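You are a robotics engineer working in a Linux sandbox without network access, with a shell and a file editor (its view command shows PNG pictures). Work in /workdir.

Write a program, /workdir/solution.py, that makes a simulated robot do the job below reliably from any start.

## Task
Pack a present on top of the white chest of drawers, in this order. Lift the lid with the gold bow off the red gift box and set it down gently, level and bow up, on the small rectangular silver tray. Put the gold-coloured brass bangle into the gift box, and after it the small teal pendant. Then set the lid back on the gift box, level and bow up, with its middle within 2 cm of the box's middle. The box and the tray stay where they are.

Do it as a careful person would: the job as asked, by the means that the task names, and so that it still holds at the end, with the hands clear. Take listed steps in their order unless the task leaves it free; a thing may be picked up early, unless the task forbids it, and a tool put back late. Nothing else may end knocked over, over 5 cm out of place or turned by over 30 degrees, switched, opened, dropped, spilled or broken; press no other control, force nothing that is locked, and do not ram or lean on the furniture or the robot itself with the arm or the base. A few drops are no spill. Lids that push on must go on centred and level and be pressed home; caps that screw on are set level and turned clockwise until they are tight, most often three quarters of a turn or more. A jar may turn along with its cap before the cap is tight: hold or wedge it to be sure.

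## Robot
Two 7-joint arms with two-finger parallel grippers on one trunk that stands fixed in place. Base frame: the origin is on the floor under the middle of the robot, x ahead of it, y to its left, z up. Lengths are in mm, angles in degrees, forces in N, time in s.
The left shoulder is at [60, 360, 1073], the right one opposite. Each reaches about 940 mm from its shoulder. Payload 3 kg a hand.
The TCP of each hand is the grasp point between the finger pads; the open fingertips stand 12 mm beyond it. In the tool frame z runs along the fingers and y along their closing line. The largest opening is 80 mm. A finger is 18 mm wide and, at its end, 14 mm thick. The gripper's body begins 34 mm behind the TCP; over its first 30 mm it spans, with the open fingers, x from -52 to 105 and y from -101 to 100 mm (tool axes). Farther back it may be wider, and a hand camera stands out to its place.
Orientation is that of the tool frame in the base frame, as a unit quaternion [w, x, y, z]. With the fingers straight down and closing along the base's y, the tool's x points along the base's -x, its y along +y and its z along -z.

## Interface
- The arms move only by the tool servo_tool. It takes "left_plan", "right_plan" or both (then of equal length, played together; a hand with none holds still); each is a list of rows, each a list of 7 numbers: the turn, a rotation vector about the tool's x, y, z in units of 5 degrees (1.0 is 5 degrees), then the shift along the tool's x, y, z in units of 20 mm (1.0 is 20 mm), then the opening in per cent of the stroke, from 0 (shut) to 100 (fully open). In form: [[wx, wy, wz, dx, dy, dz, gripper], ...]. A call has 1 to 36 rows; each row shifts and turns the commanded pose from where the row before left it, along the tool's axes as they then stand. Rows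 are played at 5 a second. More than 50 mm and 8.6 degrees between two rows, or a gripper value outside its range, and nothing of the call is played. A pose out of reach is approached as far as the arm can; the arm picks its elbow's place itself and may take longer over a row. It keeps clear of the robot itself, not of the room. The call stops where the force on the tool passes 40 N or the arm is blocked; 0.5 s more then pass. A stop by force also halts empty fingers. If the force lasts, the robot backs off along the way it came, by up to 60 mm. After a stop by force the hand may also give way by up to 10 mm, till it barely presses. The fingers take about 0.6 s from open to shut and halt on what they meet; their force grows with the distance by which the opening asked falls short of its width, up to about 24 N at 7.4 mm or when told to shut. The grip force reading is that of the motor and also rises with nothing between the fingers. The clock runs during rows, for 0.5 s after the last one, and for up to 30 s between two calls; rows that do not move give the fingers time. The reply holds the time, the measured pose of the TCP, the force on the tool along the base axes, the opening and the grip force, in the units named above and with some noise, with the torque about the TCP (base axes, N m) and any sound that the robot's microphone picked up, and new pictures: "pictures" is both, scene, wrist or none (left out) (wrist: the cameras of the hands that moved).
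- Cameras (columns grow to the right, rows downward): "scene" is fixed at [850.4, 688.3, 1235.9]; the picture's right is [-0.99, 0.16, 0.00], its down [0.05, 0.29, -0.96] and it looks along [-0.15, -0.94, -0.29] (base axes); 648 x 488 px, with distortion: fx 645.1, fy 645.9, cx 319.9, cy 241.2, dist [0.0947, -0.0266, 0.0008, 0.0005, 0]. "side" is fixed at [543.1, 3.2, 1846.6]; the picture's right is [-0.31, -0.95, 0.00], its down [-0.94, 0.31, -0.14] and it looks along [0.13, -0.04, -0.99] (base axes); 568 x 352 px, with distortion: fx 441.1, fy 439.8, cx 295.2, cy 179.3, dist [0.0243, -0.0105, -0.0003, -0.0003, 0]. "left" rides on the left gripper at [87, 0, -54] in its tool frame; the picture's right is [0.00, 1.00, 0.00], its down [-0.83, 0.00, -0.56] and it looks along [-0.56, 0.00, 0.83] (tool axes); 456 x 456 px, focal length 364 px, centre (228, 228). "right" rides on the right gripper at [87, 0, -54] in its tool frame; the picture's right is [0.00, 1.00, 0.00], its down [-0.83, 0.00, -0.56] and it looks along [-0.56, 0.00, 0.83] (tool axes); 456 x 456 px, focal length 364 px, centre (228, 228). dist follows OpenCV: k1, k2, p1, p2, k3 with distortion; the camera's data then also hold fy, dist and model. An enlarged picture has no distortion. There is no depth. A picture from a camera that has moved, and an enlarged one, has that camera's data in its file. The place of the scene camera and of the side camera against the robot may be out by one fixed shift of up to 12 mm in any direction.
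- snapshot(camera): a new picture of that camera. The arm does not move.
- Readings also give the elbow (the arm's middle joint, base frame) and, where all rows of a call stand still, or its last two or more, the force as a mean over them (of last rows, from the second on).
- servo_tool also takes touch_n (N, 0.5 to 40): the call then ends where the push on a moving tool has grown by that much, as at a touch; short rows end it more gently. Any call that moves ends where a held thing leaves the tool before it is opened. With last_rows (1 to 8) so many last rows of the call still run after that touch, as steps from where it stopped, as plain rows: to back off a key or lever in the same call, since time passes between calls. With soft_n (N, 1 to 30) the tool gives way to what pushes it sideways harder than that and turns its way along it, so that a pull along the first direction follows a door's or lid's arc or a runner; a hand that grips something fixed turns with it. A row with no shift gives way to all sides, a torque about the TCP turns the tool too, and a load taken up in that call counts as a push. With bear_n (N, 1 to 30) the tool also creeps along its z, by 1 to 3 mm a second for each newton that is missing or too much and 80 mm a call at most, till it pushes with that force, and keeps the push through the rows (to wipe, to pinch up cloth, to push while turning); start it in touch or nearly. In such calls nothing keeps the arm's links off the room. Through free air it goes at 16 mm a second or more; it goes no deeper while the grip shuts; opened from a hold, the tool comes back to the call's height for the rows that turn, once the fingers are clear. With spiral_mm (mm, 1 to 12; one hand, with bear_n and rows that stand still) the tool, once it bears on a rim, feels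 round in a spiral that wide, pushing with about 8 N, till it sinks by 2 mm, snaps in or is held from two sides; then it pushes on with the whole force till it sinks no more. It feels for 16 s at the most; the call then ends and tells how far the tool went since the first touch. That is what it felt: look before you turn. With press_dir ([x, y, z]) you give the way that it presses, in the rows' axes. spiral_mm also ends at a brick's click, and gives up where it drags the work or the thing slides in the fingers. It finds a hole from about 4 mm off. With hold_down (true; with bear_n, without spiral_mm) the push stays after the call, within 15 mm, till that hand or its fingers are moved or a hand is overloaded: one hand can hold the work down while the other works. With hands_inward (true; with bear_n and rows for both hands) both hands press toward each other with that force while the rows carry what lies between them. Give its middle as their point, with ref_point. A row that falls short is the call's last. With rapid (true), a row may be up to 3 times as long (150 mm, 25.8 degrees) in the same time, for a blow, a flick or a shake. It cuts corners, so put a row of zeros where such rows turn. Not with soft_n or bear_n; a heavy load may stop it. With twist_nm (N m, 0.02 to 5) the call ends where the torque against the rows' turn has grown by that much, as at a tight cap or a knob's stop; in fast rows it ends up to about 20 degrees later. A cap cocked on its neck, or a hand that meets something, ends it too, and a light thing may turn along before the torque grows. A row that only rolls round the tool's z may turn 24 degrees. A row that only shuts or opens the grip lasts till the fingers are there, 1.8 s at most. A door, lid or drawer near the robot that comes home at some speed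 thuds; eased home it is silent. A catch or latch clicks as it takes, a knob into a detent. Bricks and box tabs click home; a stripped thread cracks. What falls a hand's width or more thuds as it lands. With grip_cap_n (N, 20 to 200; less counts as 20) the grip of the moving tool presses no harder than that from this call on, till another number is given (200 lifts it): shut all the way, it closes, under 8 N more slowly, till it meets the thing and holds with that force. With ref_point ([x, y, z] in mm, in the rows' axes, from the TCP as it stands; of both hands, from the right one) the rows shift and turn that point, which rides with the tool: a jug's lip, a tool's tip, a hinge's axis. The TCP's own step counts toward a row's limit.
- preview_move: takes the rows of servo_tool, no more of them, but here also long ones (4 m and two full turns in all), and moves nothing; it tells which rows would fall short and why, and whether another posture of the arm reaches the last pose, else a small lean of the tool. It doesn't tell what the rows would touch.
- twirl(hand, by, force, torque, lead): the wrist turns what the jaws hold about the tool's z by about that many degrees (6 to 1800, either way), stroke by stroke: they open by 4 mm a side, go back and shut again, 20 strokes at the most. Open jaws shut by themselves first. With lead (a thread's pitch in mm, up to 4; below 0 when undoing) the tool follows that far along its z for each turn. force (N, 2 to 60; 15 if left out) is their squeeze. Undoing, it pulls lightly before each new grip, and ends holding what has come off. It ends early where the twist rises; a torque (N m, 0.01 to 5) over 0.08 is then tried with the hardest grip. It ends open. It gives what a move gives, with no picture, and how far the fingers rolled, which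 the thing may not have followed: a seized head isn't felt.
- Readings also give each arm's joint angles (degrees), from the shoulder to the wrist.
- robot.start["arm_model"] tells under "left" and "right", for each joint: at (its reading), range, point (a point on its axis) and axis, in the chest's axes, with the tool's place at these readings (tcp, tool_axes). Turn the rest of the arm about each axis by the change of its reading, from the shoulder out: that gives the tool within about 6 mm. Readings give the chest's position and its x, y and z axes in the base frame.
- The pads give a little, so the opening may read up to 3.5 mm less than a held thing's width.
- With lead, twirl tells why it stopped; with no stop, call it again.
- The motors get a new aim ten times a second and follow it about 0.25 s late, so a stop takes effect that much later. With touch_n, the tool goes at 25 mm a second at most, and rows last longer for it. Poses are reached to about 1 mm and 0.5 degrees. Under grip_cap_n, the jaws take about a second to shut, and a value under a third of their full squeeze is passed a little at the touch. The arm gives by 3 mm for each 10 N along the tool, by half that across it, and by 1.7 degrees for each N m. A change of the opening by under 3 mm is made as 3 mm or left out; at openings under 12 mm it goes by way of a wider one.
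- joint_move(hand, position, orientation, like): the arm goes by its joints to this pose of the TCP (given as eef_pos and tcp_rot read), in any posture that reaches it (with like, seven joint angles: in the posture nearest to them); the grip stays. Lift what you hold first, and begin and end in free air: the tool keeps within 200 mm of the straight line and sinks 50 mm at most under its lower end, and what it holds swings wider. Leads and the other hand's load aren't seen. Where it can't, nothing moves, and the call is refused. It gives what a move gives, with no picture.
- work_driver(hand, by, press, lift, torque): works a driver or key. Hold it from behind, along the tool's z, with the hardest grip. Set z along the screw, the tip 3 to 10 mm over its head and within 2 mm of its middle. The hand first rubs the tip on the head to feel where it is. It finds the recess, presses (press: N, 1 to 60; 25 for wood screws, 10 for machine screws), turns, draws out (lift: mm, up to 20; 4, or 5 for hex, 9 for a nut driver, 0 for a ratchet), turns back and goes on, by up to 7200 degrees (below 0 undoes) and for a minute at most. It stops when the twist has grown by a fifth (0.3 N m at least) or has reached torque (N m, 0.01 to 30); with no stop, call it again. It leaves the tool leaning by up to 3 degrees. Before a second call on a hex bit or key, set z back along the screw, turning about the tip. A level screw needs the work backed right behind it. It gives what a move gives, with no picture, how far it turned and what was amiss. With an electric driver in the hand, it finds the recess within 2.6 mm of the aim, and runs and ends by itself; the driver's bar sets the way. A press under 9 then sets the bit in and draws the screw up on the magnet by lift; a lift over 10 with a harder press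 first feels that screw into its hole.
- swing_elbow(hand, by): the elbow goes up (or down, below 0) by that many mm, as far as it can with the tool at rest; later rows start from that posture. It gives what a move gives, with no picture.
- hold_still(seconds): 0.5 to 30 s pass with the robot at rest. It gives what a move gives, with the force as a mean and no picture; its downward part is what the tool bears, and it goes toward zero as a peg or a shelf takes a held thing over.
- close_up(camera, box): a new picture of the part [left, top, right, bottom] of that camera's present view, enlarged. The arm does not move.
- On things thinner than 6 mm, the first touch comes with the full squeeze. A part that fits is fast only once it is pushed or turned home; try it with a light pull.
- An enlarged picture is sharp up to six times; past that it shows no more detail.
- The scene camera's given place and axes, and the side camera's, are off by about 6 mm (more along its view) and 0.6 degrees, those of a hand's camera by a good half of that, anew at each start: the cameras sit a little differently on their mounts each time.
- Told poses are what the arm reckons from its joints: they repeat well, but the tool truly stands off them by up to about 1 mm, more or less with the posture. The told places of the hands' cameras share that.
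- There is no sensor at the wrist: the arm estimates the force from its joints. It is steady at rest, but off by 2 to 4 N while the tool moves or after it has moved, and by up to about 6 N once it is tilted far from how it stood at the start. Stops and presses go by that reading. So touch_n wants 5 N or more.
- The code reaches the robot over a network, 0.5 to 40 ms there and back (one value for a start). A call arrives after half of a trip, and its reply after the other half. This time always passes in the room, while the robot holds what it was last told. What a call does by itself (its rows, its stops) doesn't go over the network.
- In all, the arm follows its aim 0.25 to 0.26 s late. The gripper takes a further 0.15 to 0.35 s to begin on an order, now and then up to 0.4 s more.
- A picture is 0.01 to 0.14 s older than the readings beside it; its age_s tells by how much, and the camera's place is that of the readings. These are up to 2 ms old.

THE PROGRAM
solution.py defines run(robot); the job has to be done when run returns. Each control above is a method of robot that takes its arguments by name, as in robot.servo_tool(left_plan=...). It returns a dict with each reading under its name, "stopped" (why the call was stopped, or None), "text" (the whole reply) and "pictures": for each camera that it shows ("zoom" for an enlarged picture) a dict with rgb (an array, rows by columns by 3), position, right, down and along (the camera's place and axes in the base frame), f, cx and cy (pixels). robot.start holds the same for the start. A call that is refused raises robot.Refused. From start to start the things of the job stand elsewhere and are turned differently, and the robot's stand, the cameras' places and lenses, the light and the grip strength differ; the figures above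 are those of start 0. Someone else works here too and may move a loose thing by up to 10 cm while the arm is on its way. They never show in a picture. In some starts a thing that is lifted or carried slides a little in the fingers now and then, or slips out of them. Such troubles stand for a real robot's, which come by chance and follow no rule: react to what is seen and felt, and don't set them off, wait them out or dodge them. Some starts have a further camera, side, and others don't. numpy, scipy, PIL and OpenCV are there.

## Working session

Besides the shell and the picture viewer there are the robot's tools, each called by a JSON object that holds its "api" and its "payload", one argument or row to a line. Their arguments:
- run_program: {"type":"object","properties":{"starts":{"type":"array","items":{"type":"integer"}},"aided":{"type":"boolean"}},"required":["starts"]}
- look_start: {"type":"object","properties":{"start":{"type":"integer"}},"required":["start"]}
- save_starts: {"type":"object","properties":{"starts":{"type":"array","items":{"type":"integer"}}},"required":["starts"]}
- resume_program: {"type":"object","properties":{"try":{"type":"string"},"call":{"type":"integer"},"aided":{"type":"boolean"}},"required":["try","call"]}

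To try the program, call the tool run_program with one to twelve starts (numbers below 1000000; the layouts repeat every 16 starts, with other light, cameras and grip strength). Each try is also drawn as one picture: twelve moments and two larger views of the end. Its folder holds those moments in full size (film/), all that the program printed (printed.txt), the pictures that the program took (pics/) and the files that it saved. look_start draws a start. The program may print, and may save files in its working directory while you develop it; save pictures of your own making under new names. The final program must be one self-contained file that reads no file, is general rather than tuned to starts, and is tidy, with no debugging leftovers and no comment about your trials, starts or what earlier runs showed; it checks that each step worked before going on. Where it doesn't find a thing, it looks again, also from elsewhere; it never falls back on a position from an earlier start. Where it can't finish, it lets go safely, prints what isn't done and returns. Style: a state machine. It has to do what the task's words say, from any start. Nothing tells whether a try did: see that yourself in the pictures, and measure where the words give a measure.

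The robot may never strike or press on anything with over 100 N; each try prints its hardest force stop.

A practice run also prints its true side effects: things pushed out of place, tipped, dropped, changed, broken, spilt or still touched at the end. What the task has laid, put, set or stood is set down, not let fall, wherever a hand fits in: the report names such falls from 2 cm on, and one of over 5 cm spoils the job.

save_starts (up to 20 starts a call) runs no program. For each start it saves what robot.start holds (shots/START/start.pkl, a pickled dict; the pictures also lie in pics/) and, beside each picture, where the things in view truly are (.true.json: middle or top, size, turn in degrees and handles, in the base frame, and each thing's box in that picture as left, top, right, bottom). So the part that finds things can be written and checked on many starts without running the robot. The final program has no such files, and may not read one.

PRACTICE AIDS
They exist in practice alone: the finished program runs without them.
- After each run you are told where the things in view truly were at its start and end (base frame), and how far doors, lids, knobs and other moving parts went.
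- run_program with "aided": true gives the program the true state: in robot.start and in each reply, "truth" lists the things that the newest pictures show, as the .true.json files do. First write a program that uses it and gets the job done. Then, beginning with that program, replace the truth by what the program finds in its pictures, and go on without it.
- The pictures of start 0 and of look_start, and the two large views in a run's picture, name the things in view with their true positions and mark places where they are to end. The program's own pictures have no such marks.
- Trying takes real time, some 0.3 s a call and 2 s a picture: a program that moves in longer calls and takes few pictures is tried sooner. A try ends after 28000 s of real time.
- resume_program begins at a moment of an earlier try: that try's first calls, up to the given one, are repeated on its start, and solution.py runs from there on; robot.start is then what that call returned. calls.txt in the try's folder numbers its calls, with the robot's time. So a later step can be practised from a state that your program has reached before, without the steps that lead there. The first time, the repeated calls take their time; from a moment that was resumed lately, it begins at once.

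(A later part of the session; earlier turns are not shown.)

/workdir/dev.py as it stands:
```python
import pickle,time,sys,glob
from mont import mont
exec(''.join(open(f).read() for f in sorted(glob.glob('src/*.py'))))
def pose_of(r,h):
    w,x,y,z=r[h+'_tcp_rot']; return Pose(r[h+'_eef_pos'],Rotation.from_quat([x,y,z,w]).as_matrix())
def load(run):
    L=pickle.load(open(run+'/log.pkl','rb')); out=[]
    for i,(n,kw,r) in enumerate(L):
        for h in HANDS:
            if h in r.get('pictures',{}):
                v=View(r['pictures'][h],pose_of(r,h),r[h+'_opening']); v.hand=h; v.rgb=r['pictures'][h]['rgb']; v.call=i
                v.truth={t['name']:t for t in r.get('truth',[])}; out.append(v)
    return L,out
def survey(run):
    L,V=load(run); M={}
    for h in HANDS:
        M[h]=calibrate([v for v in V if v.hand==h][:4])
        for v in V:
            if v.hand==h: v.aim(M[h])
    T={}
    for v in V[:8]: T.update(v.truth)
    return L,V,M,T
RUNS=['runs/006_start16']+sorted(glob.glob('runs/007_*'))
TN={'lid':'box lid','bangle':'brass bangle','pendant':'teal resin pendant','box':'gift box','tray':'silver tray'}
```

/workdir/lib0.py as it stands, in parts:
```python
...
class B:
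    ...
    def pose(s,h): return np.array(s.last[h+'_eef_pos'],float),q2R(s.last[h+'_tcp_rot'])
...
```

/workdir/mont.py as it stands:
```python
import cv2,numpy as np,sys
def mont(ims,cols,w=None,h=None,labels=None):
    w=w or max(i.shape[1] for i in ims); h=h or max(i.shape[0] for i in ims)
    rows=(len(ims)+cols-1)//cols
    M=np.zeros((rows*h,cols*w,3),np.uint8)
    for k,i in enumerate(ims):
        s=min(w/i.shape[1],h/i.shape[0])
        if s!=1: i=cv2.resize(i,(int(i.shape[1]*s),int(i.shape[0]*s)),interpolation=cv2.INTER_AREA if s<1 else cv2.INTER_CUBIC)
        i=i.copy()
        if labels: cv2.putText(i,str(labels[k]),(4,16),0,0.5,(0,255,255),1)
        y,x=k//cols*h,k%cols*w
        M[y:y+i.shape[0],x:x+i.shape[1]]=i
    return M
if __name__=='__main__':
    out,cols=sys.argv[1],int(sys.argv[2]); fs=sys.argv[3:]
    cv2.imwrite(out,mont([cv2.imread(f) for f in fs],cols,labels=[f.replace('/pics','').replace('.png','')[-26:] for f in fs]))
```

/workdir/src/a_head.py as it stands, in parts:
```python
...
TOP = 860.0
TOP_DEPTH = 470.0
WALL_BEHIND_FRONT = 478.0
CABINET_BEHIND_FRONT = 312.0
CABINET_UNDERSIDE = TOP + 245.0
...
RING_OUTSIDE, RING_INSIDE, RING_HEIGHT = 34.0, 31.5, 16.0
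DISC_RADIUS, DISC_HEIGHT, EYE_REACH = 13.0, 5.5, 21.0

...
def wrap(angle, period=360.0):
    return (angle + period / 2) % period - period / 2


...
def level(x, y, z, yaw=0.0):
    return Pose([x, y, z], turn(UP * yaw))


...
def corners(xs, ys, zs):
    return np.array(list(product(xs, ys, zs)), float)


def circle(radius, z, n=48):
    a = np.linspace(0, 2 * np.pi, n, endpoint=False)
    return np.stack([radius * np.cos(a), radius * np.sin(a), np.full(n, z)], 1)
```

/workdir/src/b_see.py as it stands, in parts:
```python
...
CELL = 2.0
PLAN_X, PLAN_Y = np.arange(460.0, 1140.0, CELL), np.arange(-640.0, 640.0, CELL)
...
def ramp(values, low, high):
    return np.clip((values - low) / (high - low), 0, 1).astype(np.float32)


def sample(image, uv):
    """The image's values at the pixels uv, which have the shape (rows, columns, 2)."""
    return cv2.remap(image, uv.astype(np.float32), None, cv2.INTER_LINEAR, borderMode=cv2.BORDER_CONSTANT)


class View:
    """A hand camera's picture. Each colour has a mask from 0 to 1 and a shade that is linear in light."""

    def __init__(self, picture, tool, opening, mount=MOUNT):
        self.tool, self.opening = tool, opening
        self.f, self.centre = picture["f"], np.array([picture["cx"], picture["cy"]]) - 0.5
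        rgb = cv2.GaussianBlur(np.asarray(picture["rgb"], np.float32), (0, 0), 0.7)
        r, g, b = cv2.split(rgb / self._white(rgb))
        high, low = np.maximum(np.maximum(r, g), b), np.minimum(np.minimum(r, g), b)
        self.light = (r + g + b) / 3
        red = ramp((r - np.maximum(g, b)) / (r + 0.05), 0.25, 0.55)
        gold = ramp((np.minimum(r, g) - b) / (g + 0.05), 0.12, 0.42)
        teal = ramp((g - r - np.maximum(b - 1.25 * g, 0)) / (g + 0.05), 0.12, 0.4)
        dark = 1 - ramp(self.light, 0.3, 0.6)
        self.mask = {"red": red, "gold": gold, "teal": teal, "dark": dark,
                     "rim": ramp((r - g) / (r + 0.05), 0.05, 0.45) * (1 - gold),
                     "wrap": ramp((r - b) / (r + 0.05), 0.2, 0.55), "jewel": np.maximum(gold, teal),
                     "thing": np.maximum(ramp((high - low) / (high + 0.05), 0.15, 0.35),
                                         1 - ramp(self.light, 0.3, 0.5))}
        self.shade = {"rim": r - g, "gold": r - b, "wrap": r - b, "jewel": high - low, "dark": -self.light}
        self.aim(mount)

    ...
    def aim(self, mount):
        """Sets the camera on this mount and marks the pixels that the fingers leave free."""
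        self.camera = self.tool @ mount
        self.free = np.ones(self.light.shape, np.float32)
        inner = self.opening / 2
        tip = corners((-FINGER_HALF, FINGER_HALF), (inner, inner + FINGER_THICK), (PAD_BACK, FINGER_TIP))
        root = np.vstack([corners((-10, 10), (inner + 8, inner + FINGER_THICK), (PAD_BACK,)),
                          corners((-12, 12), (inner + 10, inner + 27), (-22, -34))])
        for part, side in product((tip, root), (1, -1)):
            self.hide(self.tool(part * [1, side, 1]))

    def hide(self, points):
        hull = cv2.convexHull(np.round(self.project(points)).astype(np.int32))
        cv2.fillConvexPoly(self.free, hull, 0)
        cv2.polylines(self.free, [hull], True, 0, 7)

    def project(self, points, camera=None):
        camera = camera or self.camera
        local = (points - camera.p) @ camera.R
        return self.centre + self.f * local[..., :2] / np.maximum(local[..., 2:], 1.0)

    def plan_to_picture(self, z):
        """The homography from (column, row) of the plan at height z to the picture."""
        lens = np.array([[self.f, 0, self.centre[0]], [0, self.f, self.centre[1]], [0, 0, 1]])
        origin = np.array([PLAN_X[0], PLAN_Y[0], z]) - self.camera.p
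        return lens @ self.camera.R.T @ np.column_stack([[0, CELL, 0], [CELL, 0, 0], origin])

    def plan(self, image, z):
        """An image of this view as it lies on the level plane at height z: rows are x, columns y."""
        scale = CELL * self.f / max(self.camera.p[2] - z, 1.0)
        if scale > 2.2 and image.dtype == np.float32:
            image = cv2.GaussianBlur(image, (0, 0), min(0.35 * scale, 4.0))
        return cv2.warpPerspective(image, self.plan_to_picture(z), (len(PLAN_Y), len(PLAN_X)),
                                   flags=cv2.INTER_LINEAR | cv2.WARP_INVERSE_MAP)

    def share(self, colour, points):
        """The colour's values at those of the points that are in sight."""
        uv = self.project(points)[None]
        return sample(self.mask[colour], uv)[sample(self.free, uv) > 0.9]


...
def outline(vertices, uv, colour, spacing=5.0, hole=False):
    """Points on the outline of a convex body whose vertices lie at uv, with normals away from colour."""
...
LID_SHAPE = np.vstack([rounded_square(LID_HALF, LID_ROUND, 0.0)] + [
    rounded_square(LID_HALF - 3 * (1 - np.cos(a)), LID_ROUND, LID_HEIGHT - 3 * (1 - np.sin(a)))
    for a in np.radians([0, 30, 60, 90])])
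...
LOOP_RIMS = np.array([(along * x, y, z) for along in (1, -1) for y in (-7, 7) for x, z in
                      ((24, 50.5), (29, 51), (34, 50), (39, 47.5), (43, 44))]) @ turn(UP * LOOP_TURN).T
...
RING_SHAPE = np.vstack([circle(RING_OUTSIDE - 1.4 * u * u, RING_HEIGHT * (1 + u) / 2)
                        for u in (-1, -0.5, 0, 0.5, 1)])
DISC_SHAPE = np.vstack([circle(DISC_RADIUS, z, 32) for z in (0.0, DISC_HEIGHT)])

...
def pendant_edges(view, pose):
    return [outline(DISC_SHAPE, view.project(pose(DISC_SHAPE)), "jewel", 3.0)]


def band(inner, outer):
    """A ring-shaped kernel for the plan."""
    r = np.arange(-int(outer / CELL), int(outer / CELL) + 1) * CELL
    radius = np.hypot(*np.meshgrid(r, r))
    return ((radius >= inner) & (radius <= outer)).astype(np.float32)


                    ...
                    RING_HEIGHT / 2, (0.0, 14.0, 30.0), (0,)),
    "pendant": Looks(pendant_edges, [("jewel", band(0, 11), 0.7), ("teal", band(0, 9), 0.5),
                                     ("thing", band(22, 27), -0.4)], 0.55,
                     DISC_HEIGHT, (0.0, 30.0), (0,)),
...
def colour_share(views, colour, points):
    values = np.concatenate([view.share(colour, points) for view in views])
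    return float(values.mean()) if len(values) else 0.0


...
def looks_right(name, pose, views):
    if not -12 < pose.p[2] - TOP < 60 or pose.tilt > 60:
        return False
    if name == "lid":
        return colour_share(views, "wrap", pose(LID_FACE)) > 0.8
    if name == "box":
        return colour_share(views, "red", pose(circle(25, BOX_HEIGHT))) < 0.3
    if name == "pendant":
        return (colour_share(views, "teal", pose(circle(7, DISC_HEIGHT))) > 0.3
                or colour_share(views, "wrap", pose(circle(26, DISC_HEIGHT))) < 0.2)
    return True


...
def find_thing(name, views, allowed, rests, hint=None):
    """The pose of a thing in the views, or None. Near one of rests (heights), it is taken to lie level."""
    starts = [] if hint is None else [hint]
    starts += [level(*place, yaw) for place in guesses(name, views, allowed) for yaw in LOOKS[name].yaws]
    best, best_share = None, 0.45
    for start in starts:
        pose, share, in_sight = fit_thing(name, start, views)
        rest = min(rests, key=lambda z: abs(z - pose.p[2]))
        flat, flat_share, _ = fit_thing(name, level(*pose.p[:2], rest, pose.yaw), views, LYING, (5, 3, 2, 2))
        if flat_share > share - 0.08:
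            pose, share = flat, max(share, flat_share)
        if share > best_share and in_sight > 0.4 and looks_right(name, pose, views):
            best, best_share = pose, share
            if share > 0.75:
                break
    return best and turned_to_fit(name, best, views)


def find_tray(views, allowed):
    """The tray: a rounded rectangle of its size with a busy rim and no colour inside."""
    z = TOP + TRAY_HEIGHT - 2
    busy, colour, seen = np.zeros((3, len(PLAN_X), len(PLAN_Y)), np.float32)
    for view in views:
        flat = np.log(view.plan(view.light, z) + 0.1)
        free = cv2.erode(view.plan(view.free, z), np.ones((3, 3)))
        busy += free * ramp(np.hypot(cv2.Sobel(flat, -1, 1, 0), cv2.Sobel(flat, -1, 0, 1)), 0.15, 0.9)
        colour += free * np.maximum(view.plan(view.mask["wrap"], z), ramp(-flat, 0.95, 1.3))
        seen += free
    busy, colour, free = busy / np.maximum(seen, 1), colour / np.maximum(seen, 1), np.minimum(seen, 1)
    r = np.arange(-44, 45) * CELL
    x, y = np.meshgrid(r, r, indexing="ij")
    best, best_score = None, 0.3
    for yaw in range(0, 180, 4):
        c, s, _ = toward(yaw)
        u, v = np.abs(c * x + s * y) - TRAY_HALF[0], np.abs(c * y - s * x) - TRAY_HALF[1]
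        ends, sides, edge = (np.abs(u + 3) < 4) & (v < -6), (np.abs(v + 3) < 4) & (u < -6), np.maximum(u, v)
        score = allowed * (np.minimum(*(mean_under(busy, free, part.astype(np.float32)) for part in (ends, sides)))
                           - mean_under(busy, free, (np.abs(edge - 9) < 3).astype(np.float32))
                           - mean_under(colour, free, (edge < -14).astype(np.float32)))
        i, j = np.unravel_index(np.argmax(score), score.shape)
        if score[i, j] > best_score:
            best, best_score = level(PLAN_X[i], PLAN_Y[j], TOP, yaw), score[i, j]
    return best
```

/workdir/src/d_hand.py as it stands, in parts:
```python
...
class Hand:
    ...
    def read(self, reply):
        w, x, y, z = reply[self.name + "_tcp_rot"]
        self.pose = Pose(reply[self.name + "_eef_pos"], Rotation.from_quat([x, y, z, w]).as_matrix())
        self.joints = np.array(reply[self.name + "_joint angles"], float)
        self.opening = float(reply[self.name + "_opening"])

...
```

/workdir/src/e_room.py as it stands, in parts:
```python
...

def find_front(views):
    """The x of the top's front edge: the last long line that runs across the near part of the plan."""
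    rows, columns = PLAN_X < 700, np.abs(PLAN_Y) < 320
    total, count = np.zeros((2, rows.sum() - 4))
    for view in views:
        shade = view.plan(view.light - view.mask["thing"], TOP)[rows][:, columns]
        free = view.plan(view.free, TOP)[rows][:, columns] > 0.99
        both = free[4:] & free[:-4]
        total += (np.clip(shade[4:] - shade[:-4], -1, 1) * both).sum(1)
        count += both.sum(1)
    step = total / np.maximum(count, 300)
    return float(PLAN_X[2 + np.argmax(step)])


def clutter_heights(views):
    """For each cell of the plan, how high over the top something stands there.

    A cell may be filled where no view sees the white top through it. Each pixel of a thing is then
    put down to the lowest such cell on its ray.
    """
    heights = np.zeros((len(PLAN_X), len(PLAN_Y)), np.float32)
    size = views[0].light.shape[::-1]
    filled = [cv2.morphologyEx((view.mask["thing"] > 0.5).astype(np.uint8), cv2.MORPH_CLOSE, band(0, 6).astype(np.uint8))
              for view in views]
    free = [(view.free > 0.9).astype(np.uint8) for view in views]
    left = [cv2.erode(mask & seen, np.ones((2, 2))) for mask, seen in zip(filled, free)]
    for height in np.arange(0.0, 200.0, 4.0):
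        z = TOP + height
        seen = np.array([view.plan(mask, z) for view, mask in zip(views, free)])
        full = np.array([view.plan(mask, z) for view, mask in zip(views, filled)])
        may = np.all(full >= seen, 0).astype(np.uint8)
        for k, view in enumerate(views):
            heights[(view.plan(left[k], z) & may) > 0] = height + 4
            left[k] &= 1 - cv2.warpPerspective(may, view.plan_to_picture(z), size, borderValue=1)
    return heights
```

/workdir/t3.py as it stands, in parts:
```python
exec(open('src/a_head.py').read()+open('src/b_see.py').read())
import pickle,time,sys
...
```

View /workdir/v/a.png

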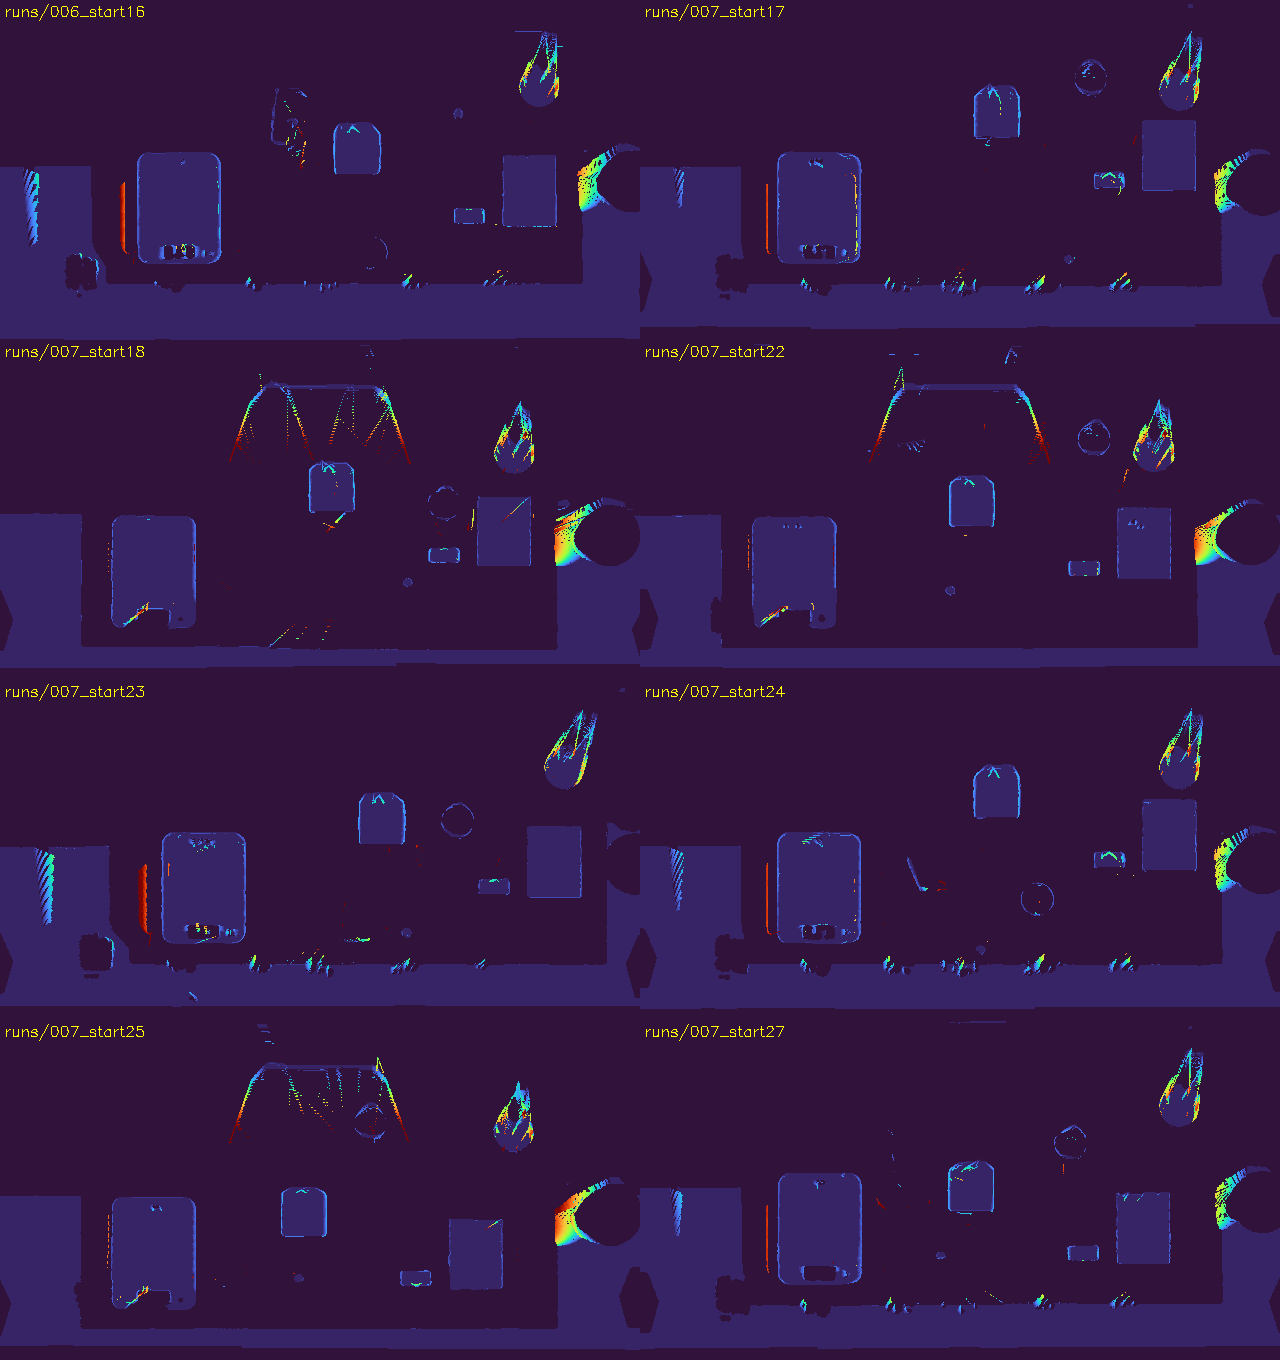

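```bash
cd /workdir && python3 - <<'E'
s=open('src/e_room.py').read()
s=s[:s.index('def clutter_heights')]+'''def clutter_heights(views, allowed, known):
    """For each cell of the plan, how high something stands there, leaving out the known bodies.

    A column rises while no view sees the white top through it. Wide things would so seem tall: each
    is cut off where rising further adds little to its outline in the views.
    """
    filled, free = [], [(view.free > 0.9).astype(np.uint8) for view in views]
    for view in views:
        mask = cv2.morphologyEx(view.mask["thing"], cv2.MORPH_CLOSE, np.ones((5, 5))) > 0.5
        mask = ndimage.binary_fill_holes(mask).astype(np.uint8)
        for points in known:
            blank(mask, view.project(points), 5)
        filled.append(mask)
    left = [mask & seen for mask, seen in zip(filled, free)]
    column, heights, rise = allowed > 0, np.zeros(allowed.shape), 4.0
    levels, gains = np.arange(0.0, 200.0, rise), []
    for z in TOP + levels:
        seen = np.array([view.plan(mask, z) for view, mask in zip(views, free)])
        full = np.array([view.plan(mask, z) for view, mask in zip(views, filled)])
        column &= np.all(full >= seen, 0) & (np.any(seen, 0) | (z > TOP))
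        solid = cv2.morphologyEx(column.astype(np.uint8), cv2.MORPH_OPEN, band(0, 8).astype(np.uint8))
        if z == TOP:
            labels, count = ndimage.label(solid)
        heights += rise * solid
        gain = sum(view.plan(mask, z) & solid for view, mask in zip(views, left))
        gains.append(ndimage.sum(gain, labels, np.arange(count + 1)))
        for view, mask in zip(views, left):
            mask &= 1 - cv2.warpPerspective(solid, view.plan_to_picture(z), mask.shape[::-1])
    explained = np.cumsum(gains[1:], 0)
    enough = levels[1 + np.argmax(explained >= 0.85 * explained[-1], 0)]
    return np.minimum(heights, 1.5 * enough[labels] + 10)
'''
open('src/e_room.py','w').write(s)
s=open('src/b_see.py').read()
s=s.replace('''            self.hide(self.tool(part * [1, side, 1]))

    def hide(self, points):
        hull = cv2.convexHull(np.round(self.project(points)).astype(np.int32))
        cv2.fillConvexPoly(self.free, hull, 0)
        cv2.polylines(self.free, [hull], True, 0, 7)
''','''            self.hide(self.tool(part * [1, side, 1]))

    def hide(self, points):
        blank(self.free, self.project(points), 3)
''')
s=s.replace('''class View:''','''def blank(image, uv, border):
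    """Clears the convex hull of the pixels uv, and a border round it."""
    hull = cv2.convexHull(np.round(np.clip(uv, -5000, 5000)).astype(np.int32))
    cv2.fillConvexPoly(image, hull, 0)
    cv2.polylines(image, [hull], True, 0, 2 * border + 1)


class View:''')
open('src/b_see.py','w').write(s)
E
cat > t5.py <<'E'
exec(open('dev.py').read())
ims=[]; out={}
for run in RUNS:
    L,V,M,T=survey(run); sv=V[2:8]
    fr=find_front(sv); al=np.zeros((len(PLAN_X),len(PLAN_Y)),'f4'); al[(PLAN_X>fr+4)&(PLAN_X<fr+466)]=1
    t0=time.time(); P={}
    for n,rests in [('lid',[866]),('bangle',[860]),('pendant',[860])]: P[n]=find_thing(n,sv,al,rests)
    P['tray']=find_tray(sv,al); t1=time.time()
    err={n:p and (p.p[:2]-T[TN[n]].get('centre',T[TN[n]].get('top'))[:2]).round(1).tolist()+[round(wrap(p.yaw-T[TN[n]]['yaw']-(90 if n=='pendant' else 0),360 if n=='pendant' else 180)) if n!='bangle' else 0,round(p.p[2])] for n,p in P.items()}
    B={'lid':np.vstack([LID_SHAPE,LOOP_RIMS]),'bangle':RING_SHAPE,'pendant':circle(21,3),'tray':corners((-65,65),(-45,45),(0,9))}
    H=clutter_heights(sv,al,[P[n](B[n]) for n in P if P[n]]); dt=time.time()-t1
    hh=[]
    for n in ('rubber stamp','ink pad','kitchen scale'):
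        st=T[n]['centre']; i,j=int((st[0]-PLAN_X[0])/2),int((st[1]-PLAN_Y[0])/2); hh.append(H[i-10:i+10,j-15:j+15].max())
    print(run[-7:],fr,hh,round(t1-t0,1),round(dt,1),err)
    im=cv2.applyColorMap(np.clip(H*1.6,0,255).astype('u1'),cv2.COLORMAP_TURBO)[::-1,::-1]; ims.append(im[:,60:]); out[run]=(fr,H,{n:(p.p,p.R) for n,p in P.items() if p})
pickle.dump(out,open('v/maps.pkl','wb'))
cv2.imwrite('v/a.png',mont(ims,3,464,272,labels=RUNS))
E
python3 t5.py
```

```text
start16 572.0 [np.float64(58.0), np.float64(34.0), np.float64(40.0)] 4.5 1.2 {'lid': [2.8, 0.7, 0, 866], 'bangle': [2.8, 0.4, 0, 860], 'pendant': [5.9, 1.5, -7, 855], 'tray': [1.0, 3.0, 2, 860]}
start17 570.0 [np.float64(80.0), np.float64(34.0), np.float64(40.0)] 4.3 1.1 {'lid': [-1.8, -0.2, -1, 866], 'bangle': [-3.7, 0.5, 0, 860], 'pendant': None, 'tray': [2.0, 0.0, 1, 860]}
start18 524.0 [np.float64(58.0), np.float64(34.0), np.float64(118.0)] 4.2 1.0 {'lid': [2.4, 0.2, -1, 866], 'bangle': [0.9, 0.8, 0, 860], 'pendant': None, 'tray': [5.0, 1.0, -1, 860]}
start22 522.0 [np.float64(58.0), np.float64(34.0), np.float64(166.0)] 4.0 1.1 {'lid': [3.7, 0.6, 0, 866], 'bangle': [3.5, 0.7, 0, 860], 'pendant': None, 'tray': [5.0, 1.0, -1, 860]}
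start23 572.0 [np.float64(100.0), np.float64(34.0), np.float64(40.0)] 4.2 1.1 {'lid': [0.9, 1.1, 0, 866], 'bangle': [0.7, 1.0, 0, 860], 'pendant': None, 'tray': [91.0, -536.0, 5, 860]}
start24 572.0 [np.float64(80.0), np.float64(40.0), np.float64(40.0)] 4.3 1.2 {'lid': [0.7, 0.6, 0, 866], 'bangle': [1.1, 0.6, 0, 860], 'pendant': None, 'tray': [3.0, -2.0, -1, 860]}
start25 522.0 [np.float64(88.0), np.float64(28.0), np.float64(124.0)] 4.4 1.1 {'lid': [2.3, 1.0, 0, 866], 'bangle': [1.0, 1.1, 0, 864], 'pendant': None, 'tray': [4.0, 1.0, 0, 860]}
start27 572.0 [np.float64(64.0), np.float64(40.0), np.float64(40.0)] 4.3 1.1 {'lid': [3.1, 0.2, 0, 866], 'bangle': [3.5, 0.7, 0, 860], 'pendant': None, 'tray': [1.0, 0.0, -1, 860]}
start28 522.0 [np.float64(64.0), np.float64(34.0), np.float64(154.0)] 4.5 1.1 {'lid': [1.6, -0.5, 0, 866], 'bangle': [1.1, -0.7, 0, 860], 'pendant': [1.5, -5.2, 14, 859], 'tray': [4.0, -1.0, -1, 860]}
start30 622.0 [np.float64(84.0), np.float64(34.0), np.float64(46.0)] 4.8 1.1 {'lid': [3.3, 1.1, 1, 871], 'bangle': [-0.3, -1.1, 0, 860], 'pendant': None, 'tray': [2.0, -3.0, 2, 860]}
start31 570.0 [np.float64(80.0), np.float64(28.0), np.float64(52.0)] 4.2 1.0 {'lid': [3.4, -0.7, 0, 866], 'bangle': [3.7, -0.4, 0, 860], 'pendant': None, 'tray': [0.0, -2.0, -4, 860]}
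```

View /workdir/v/a.png

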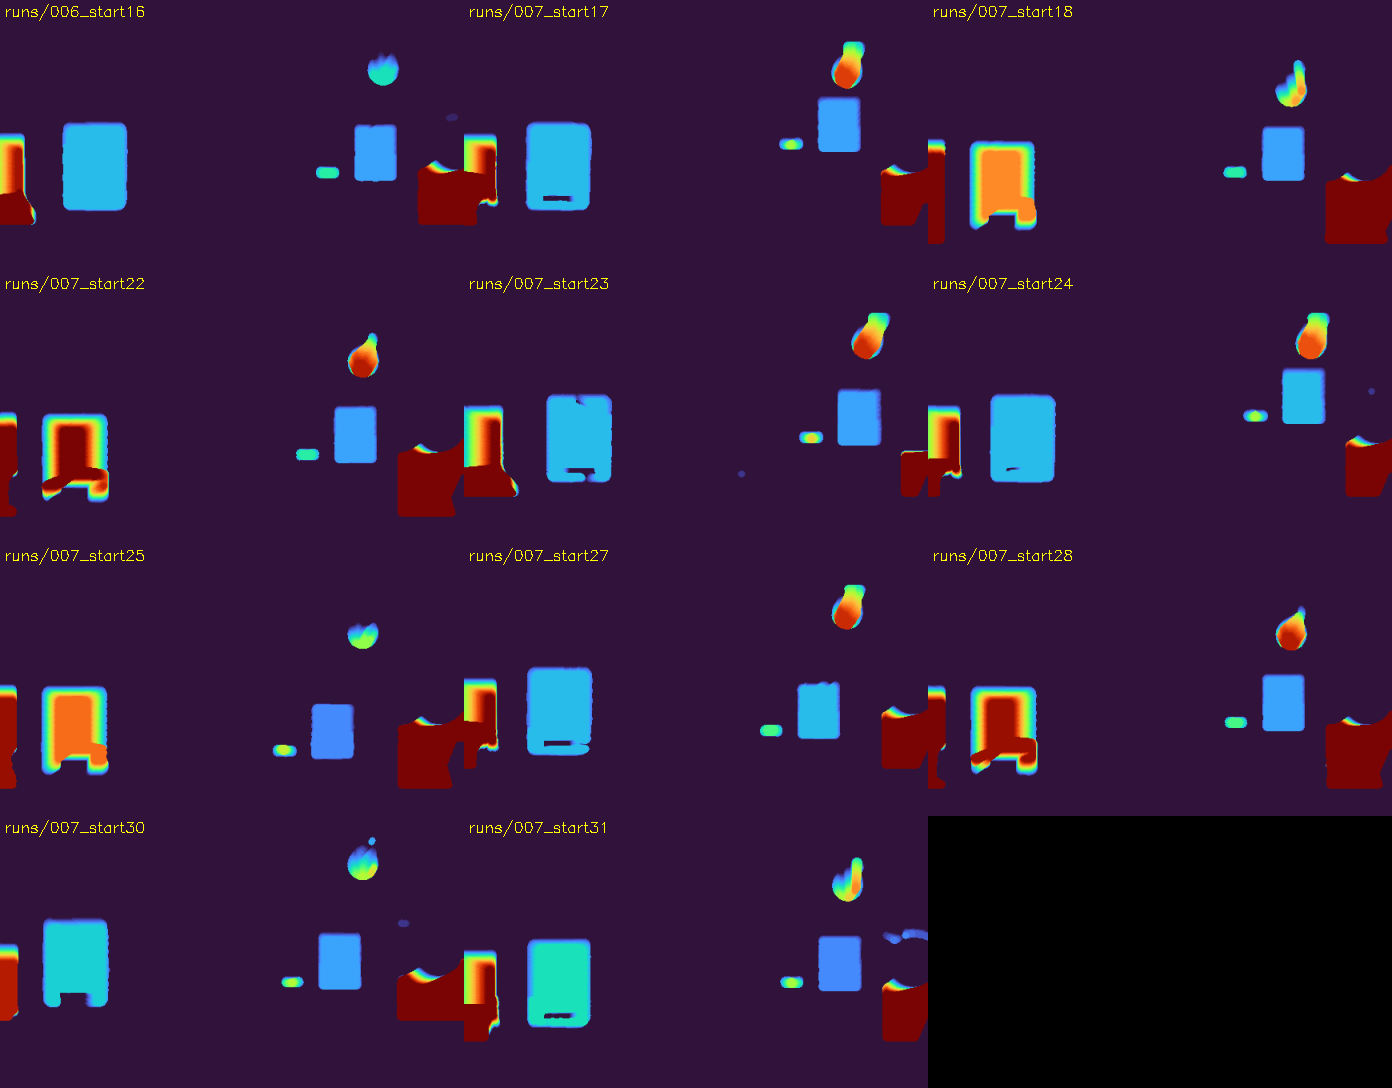

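```bash
cd /workdir && cat > t6.py <<'E'
exec(open('dev.py').read())
ims=[]
for run,ks in (('runs/007_start23',(7,6)),('runs/007_start18',(3,6)),('runs/007_start31',(5,6))):
    L,V,M,T=survey(run)
    for k in ks:
        v=V[k]; ims+= [v.rgb[...,::-1], (np.dstack([v.mask['thing'],v.mask['teal'],v.mask['gold']])*255*(0.3+0.7*v.free[...,None])).astype('u1')]
cv2.imwrite('v/a.png',mont(ims,4,380,380))
E
python3 t6.py
```

```text
(no output)
```

View /workdir/v/a.png

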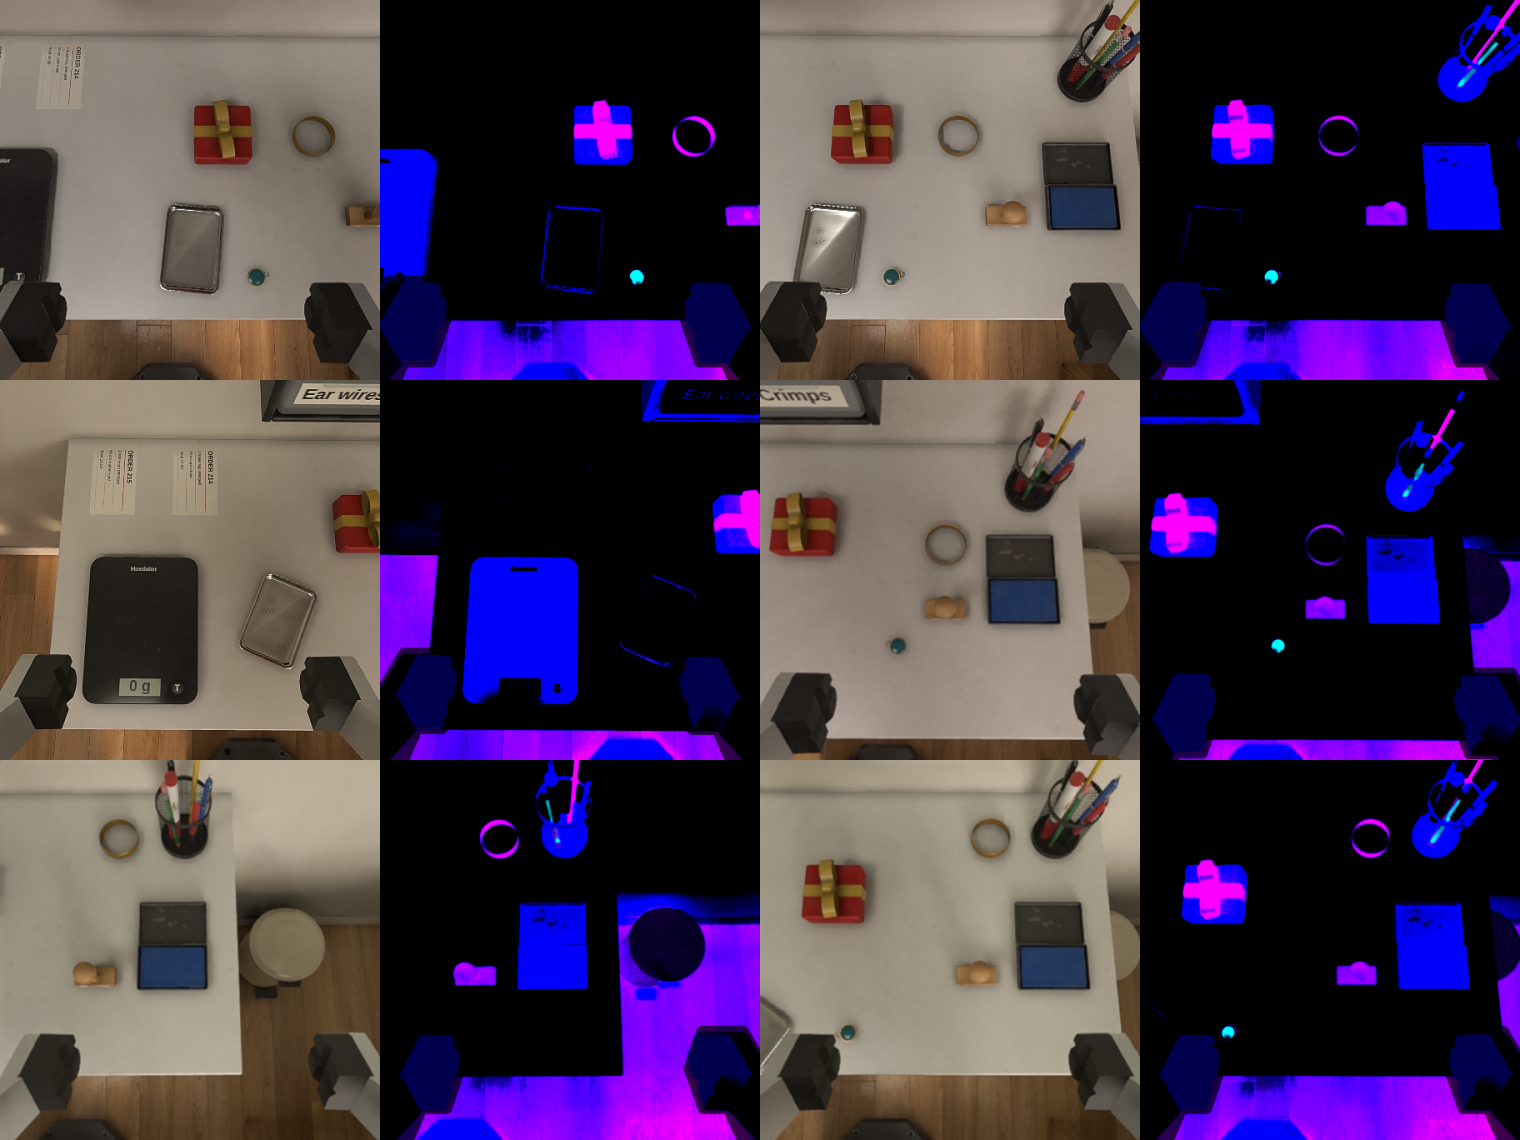

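```bash
cd /workdir && python3 - <<'E'
import cv2,numpy as np
from mont import mont
ims=[cv2.imread(f'runs/004_start3/{k}.png') for k in ('16','17','04','07','12','15')]
cv2.imwrite('v/a.png',mont(ims,3,500,500))
E
```

```text
(no output)
```

View /workdir/v/a.png

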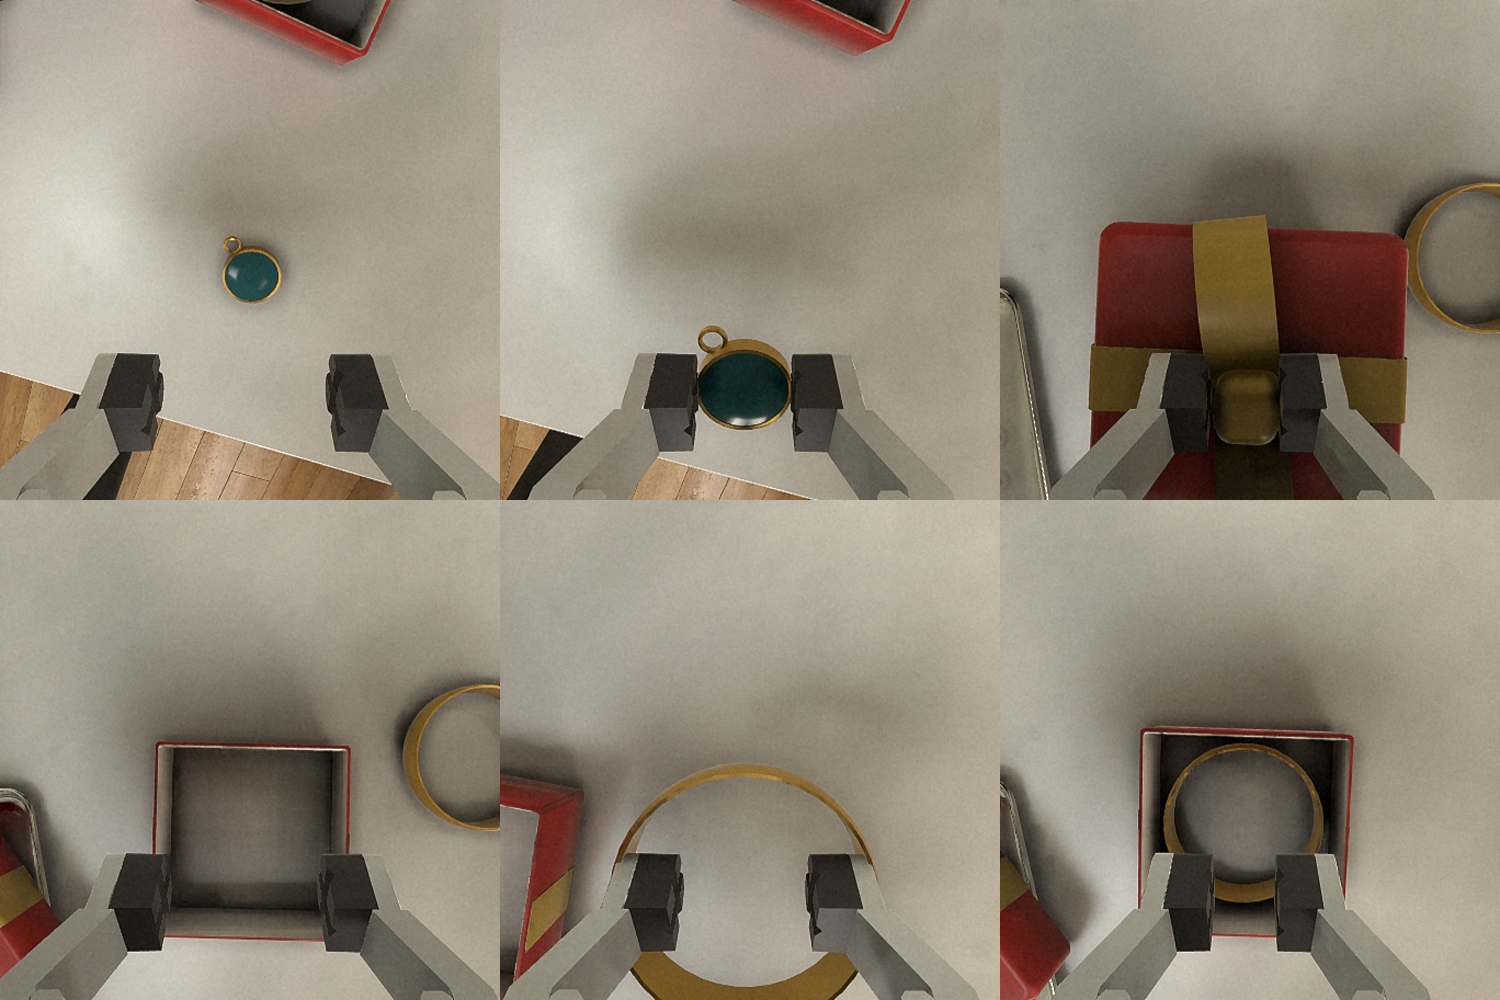

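```bash
cd /workdir && python3 - <<'E'
s=open('src/e_room.py').read()
a=s.index('def find_front'); b=s.index('def clutter_heights')
s=s[:a]+'''def find_top(views):
    """The x of the top's front edge and the y of its middle, from where its white ends."""
    total = sum(view.plan((view.light - view.mask["thing"]).clip(0, 1) * view.free, TOP) for view in views)
    seen = sum(view.plan(view.free, TOP) for view in views)
    white = np.ma.masked_where(seen < 0.5, total / np.maximum(seen, 0.5))
    ahead = (white[4:] - white[:-4])[:120, np.abs(PLAN_Y) < 320].filled(0).mean(1)
    row = 2 + int(np.argmax(ahead))
    across = (white[:, 4:] - white[:, :-4])[row + 4:row + 60].filled(0).mean(0)
    width = int(TOP_WIDTH / CELL)
    across = ndimage.uniform_filter1d(across, 5)
    column = 2 + int(np.argmax(across[:-width] - across[width:]))
    return float(PLAN_X[row]), float(PLAN_Y[column] + TOP_WIDTH / 2)


def silhouettes(view, front, known):
    """The convex outlines of what stands in a view behind the front edge, but for the known bodies."""
    mask = ((view.mask["thing"] * view.free) > 0.5).astype(np.uint8)
    blank(mask, view.project(corners((front - 150, front), (-700, 700), (TOP,))), 4)
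    for points in known:
        blank(mask, view.project(points), 5)
    filled = np.zeros_like(mask)
    for contour in cv2.findContours(mask, cv2.RETR_EXTERNAL, cv2.CHAIN_APPROX_SIMPLE)[0]:
        cv2.fillConvexPoly(filled, cv2.convexHull(contour), 1)
    return filled


'''+s[b:]
a=s.index('    filled, free = [], [(view.free'); b=s.index('    left = [mask & seen')
s=s[:a]+'''    filled = [silhouettes(view, PLAN_X[allowed.any(1)][0], known) for view in views]
    free = [(view.free > 0.9).astype(np.uint8) for view in views]
'''+s[b:]
s=s.replace("0.85 * explained","0.95 * explained")
open('src/e_room.py','w').write(s)
s=open('src/a_head.py').read()
s=s.replace("TOP_DEPTH = 470.0\nWALL_BEHIND_FRONT = 478.0\nCABINET_BEHIND_FRONT = 312.0","TOP_DEPTH, TOP_WIDTH = 470.0, 930.0\nCABINET_BEHIND_FRONT = 306.0")
s=s.replace("DISC_RADIUS, DISC_HEIGHT, EYE_REACH = 13.0, 5.5, 21.0","DISC_RADIUS, DISC_HEIGHT, FACE_RADIUS, EYE_REACH = 13.0, 5.5, 11.5, 21.0")
open('src/a_head.py','w').write(s)
s=open('src/b_see.py').read()
s=s.replace('''"wrap": ramp((r - b) / (r + 0.05), 0.2, 0.55), "jewel": np.maximum(gold, teal),''','''"wrap": ramp((r - b) / (r + 0.05), 0.2, 0.55),''')
s=s.replace('''"jewel": high - low,''','''"teal": g - r,''')
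s=s.replace('''DISC_SHAPE = np.vstack([circle(DISC_RADIUS, z, 32) for z in (0.0, DISC_HEIGHT)])''','''DISC_FACE = circle(FACE_RADIUS, DISC_HEIGHT - 1, 32)''')
s=s.replace('''[outline(DISC_SHAPE, view.project(pose(DISC_SHAPE)), "jewel", 3.0)]''','''[outline(DISC_FACE, view.project(pose(DISC_FACE)), "teal", 3.0)]''')
s=s.replace('''[("jewel", band(0, 11), 0.7), ("teal", band(0, 9), 0.5),
                                     ("thing", band(22, 27), -0.4)], 0.55,''','''[("teal", band(0, 10), 1.0), ("teal", band(16, 22), -2.0)], 0.45,''')
s=s.replace('''        return (colour_share(views, "teal", pose(circle(7, DISC_HEIGHT))) > 0.3
                or colour_share(views, "wrap", pose(circle(26, DISC_HEIGHT))) < 0.2)''','''        return colour_share(views, "teal", pose(circle(7, DISC_HEIGHT))) > 0.4''')
s=s.replace('''    def share(self, colour, points):
        """The colour's values at those of the points that are in sight."""
        uv = self.project(points)[None]
        return sample(self.mask[colour], uv)[sample(self.free, uv) > 0.9]''','''    def values(self, image, points):
        """An image's values at those of the points that are in sight."""
        uv = self.project(points)[None]
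        return sample(image, uv)[sample(self.free, uv) > 0.9]''')
s=s.replace("view.share(colour, points)","view.values(view.mask[colour], points)")
s=s.replace('''    if name == "lid":
        turns, marks = (0, 90), LOOP_RIMS
    elif name == "pendant":
        turns, marks = range(0, 360, 6), circle(3.0, DISC_HEIGHT / 2, 12) + [EYE_REACH - 4, 0, 0]
    else:
        return pose
    return max((pose @ level(0, 0, 0, angle) for angle in turns),
               key=lambda option: colour_share(views, "gold", option(marks)))''','''    if name == "lid":
        return max((pose, pose @ level(0, 0, 0, 90)), key=lambda option: colour_share(views, "gold", option(LOOP_RIMS)))
    if name == "pendant":
        return max((pose @ level(0, 0, 0, angle) for angle in range(0, 360, 5)),
                   key=lambda option: sum(view.values(view.shade["gold"], option(EYE)).sum() for view in views))
    return pose''')
s=s.replace('''DISC_FACE =''','''EYE = circle(3.2, DISC_HEIGHT / 2, 12) + [EYE_REACH - 4.2, 0, 0]
DISC_FACE =''')
s=s.replace("if flat_share > share - 0.08:","if flat_share > share - (0.25 if abs(rest - pose.p[2]) < 6 and pose.tilt < 6 else 0.05):")
s=s.replace("            best, best_score = level(PLAN_X[i], PLAN_Y[j], TOP, yaw), score[i, j]\n","            best, best_score = level(PLAN_X[i], PLAN_Y[j], TOP, yaw), score[i, j]\n            best.score = best_score\n")
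open('src/b_see.py','w').write(s)
s=open('t5.py').read()
s=s.replace("fr=find_front(sv); al=np.zeros((len(PLAN_X),len(PLAN_Y)),'f4'); al[(PLAN_X>fr+4)&(PLAN_X<fr+466)]=1","fr,mid=find_top(sv); al=np.outer((PLAN_X>fr)&(PLAN_X<fr+466),abs(PLAN_Y-mid)<460).astype('f4')")
s=s.replace("hh.append(H[i-10:i+10,j-15:j+15].max())","hh.append(int(H[i-10:i+10,j-15:j+15].max()))").replace("print(run[-7:],fr,","print(run[-7:],fr,mid,round(float(P['tray'].score),2),").replace("out[run]=(fr,","out[run]=(fr,mid,")
open('t5.py','w').write(s)
E
python3 t5.py
```

```text
start16 572.0 -59.0 0.59 [70, 40, 46] 4.3 1.0 {'lid': [2.8, 0.7, 0, 866], 'bangle': [2.8, 0.4, 0, 860], 'pendant': [5.5, 2.0, -2, 861], 'tray': [1.0, 3.0, 2, 860]}
start17 570.0 -57.0 0.61 [80, 40, 46] 4.1 1.1 {'lid': [-1.8, -0.2, -1, 866], 'bangle': [-3.7, 0.5, 0, 860], 'pendant': [0.7, 5.6, -4, 860], 'tray': [2.0, 0.0, 1, 860]}
start18 524.0 -9.0 0.46 [64, 34, 52] 4.6 1.1 {'lid': [2.4, 0.2, -1, 866], 'bangle': [0.9, 0.8, 0, 860], 'pendant': [1.0, -2.9, -3, 860], 'tray': [5.0, 1.0, -1, 860]}
start22 524.0 -9.0 0.56 [70, 40, 118] 4.1 1.1 {'lid': [3.7, 0.6, 0, 866], 'bangle': [3.5, 0.7, 0, 860], 'pendant': [6.3, -2.2, 1, 860], 'tray': [5.0, 1.0, -1, 860]}
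start23 570.0 -107.0 0.53 [100, 34, 46] 4.2 1.1 {'lid': [0.9, 1.1, 0, 866], 'bangle': [0.7, 1.0, 0, 860], 'pendant': [-0.8, 5.8, 5, 860], 'tray': [3.0, 2.0, 1, 860]}
start24 570.0 -59.0 0.68 [80, 40, 46] 4.0 1.0 {'lid': [0.7, 0.6, 0, 866], 'bangle': [1.1, 0.6, 0, 860], 'pendant': [4.0, 3.9, 3, 855], 'tray': [3.0, -2.0, -1, 860]}
start25 524.0 -9.0 0.54 [100, 34, 46] 4.2 1.1 {'lid': [2.3, 1.0, 0, 866], 'bangle': [3.1, 1.4, 0, 860], 'pendant': [5.3, 2.4, -166, 860], 'tray': [4.0, 1.0, 0, 860]}
start27 572.0 -59.0 0.62 [70, 40, 40] 4.0 1.0 {'lid': [3.1, 0.2, 0, 866], 'bangle': [3.5, 0.7, 0, 860], 'pendant': [5.6, 1.4, 2, 860], 'tray': [1.0, 0.0, -1, 860]}
start28 522.0 -11.0 0.64 [70, 40, 46] 4.2 1.1 {'lid': [1.6, -0.5, 0, 866], 'bangle': [1.1, -0.7, 0, 860], 'pendant': [2.7, -3.1, 2, 860], 'tray': [4.0, -1.0, -1, 860]}
start30 622.0 -7.0 0.62 [84, 40, 64] 4.7 1.1 {'lid': [5.7, -0.6, 0, 866], 'bangle': [-0.3, -1.1, 0, 860], 'pendant': [5.2, -1.6, 14, 860], 'tray': [2.0, -3.0, 2, 860]}
start31 572.0 -61.0 0.55 [80, 40, 52] 3.8 0.9 {'lid': [3.4, -0.7, 0, 866], 'bangle': [3.7, -0.4, 0, 860], 'pendant': [2.3, -4.8, -5, 860], 'tray': [0.0, -2.0, -4, 860]}
```

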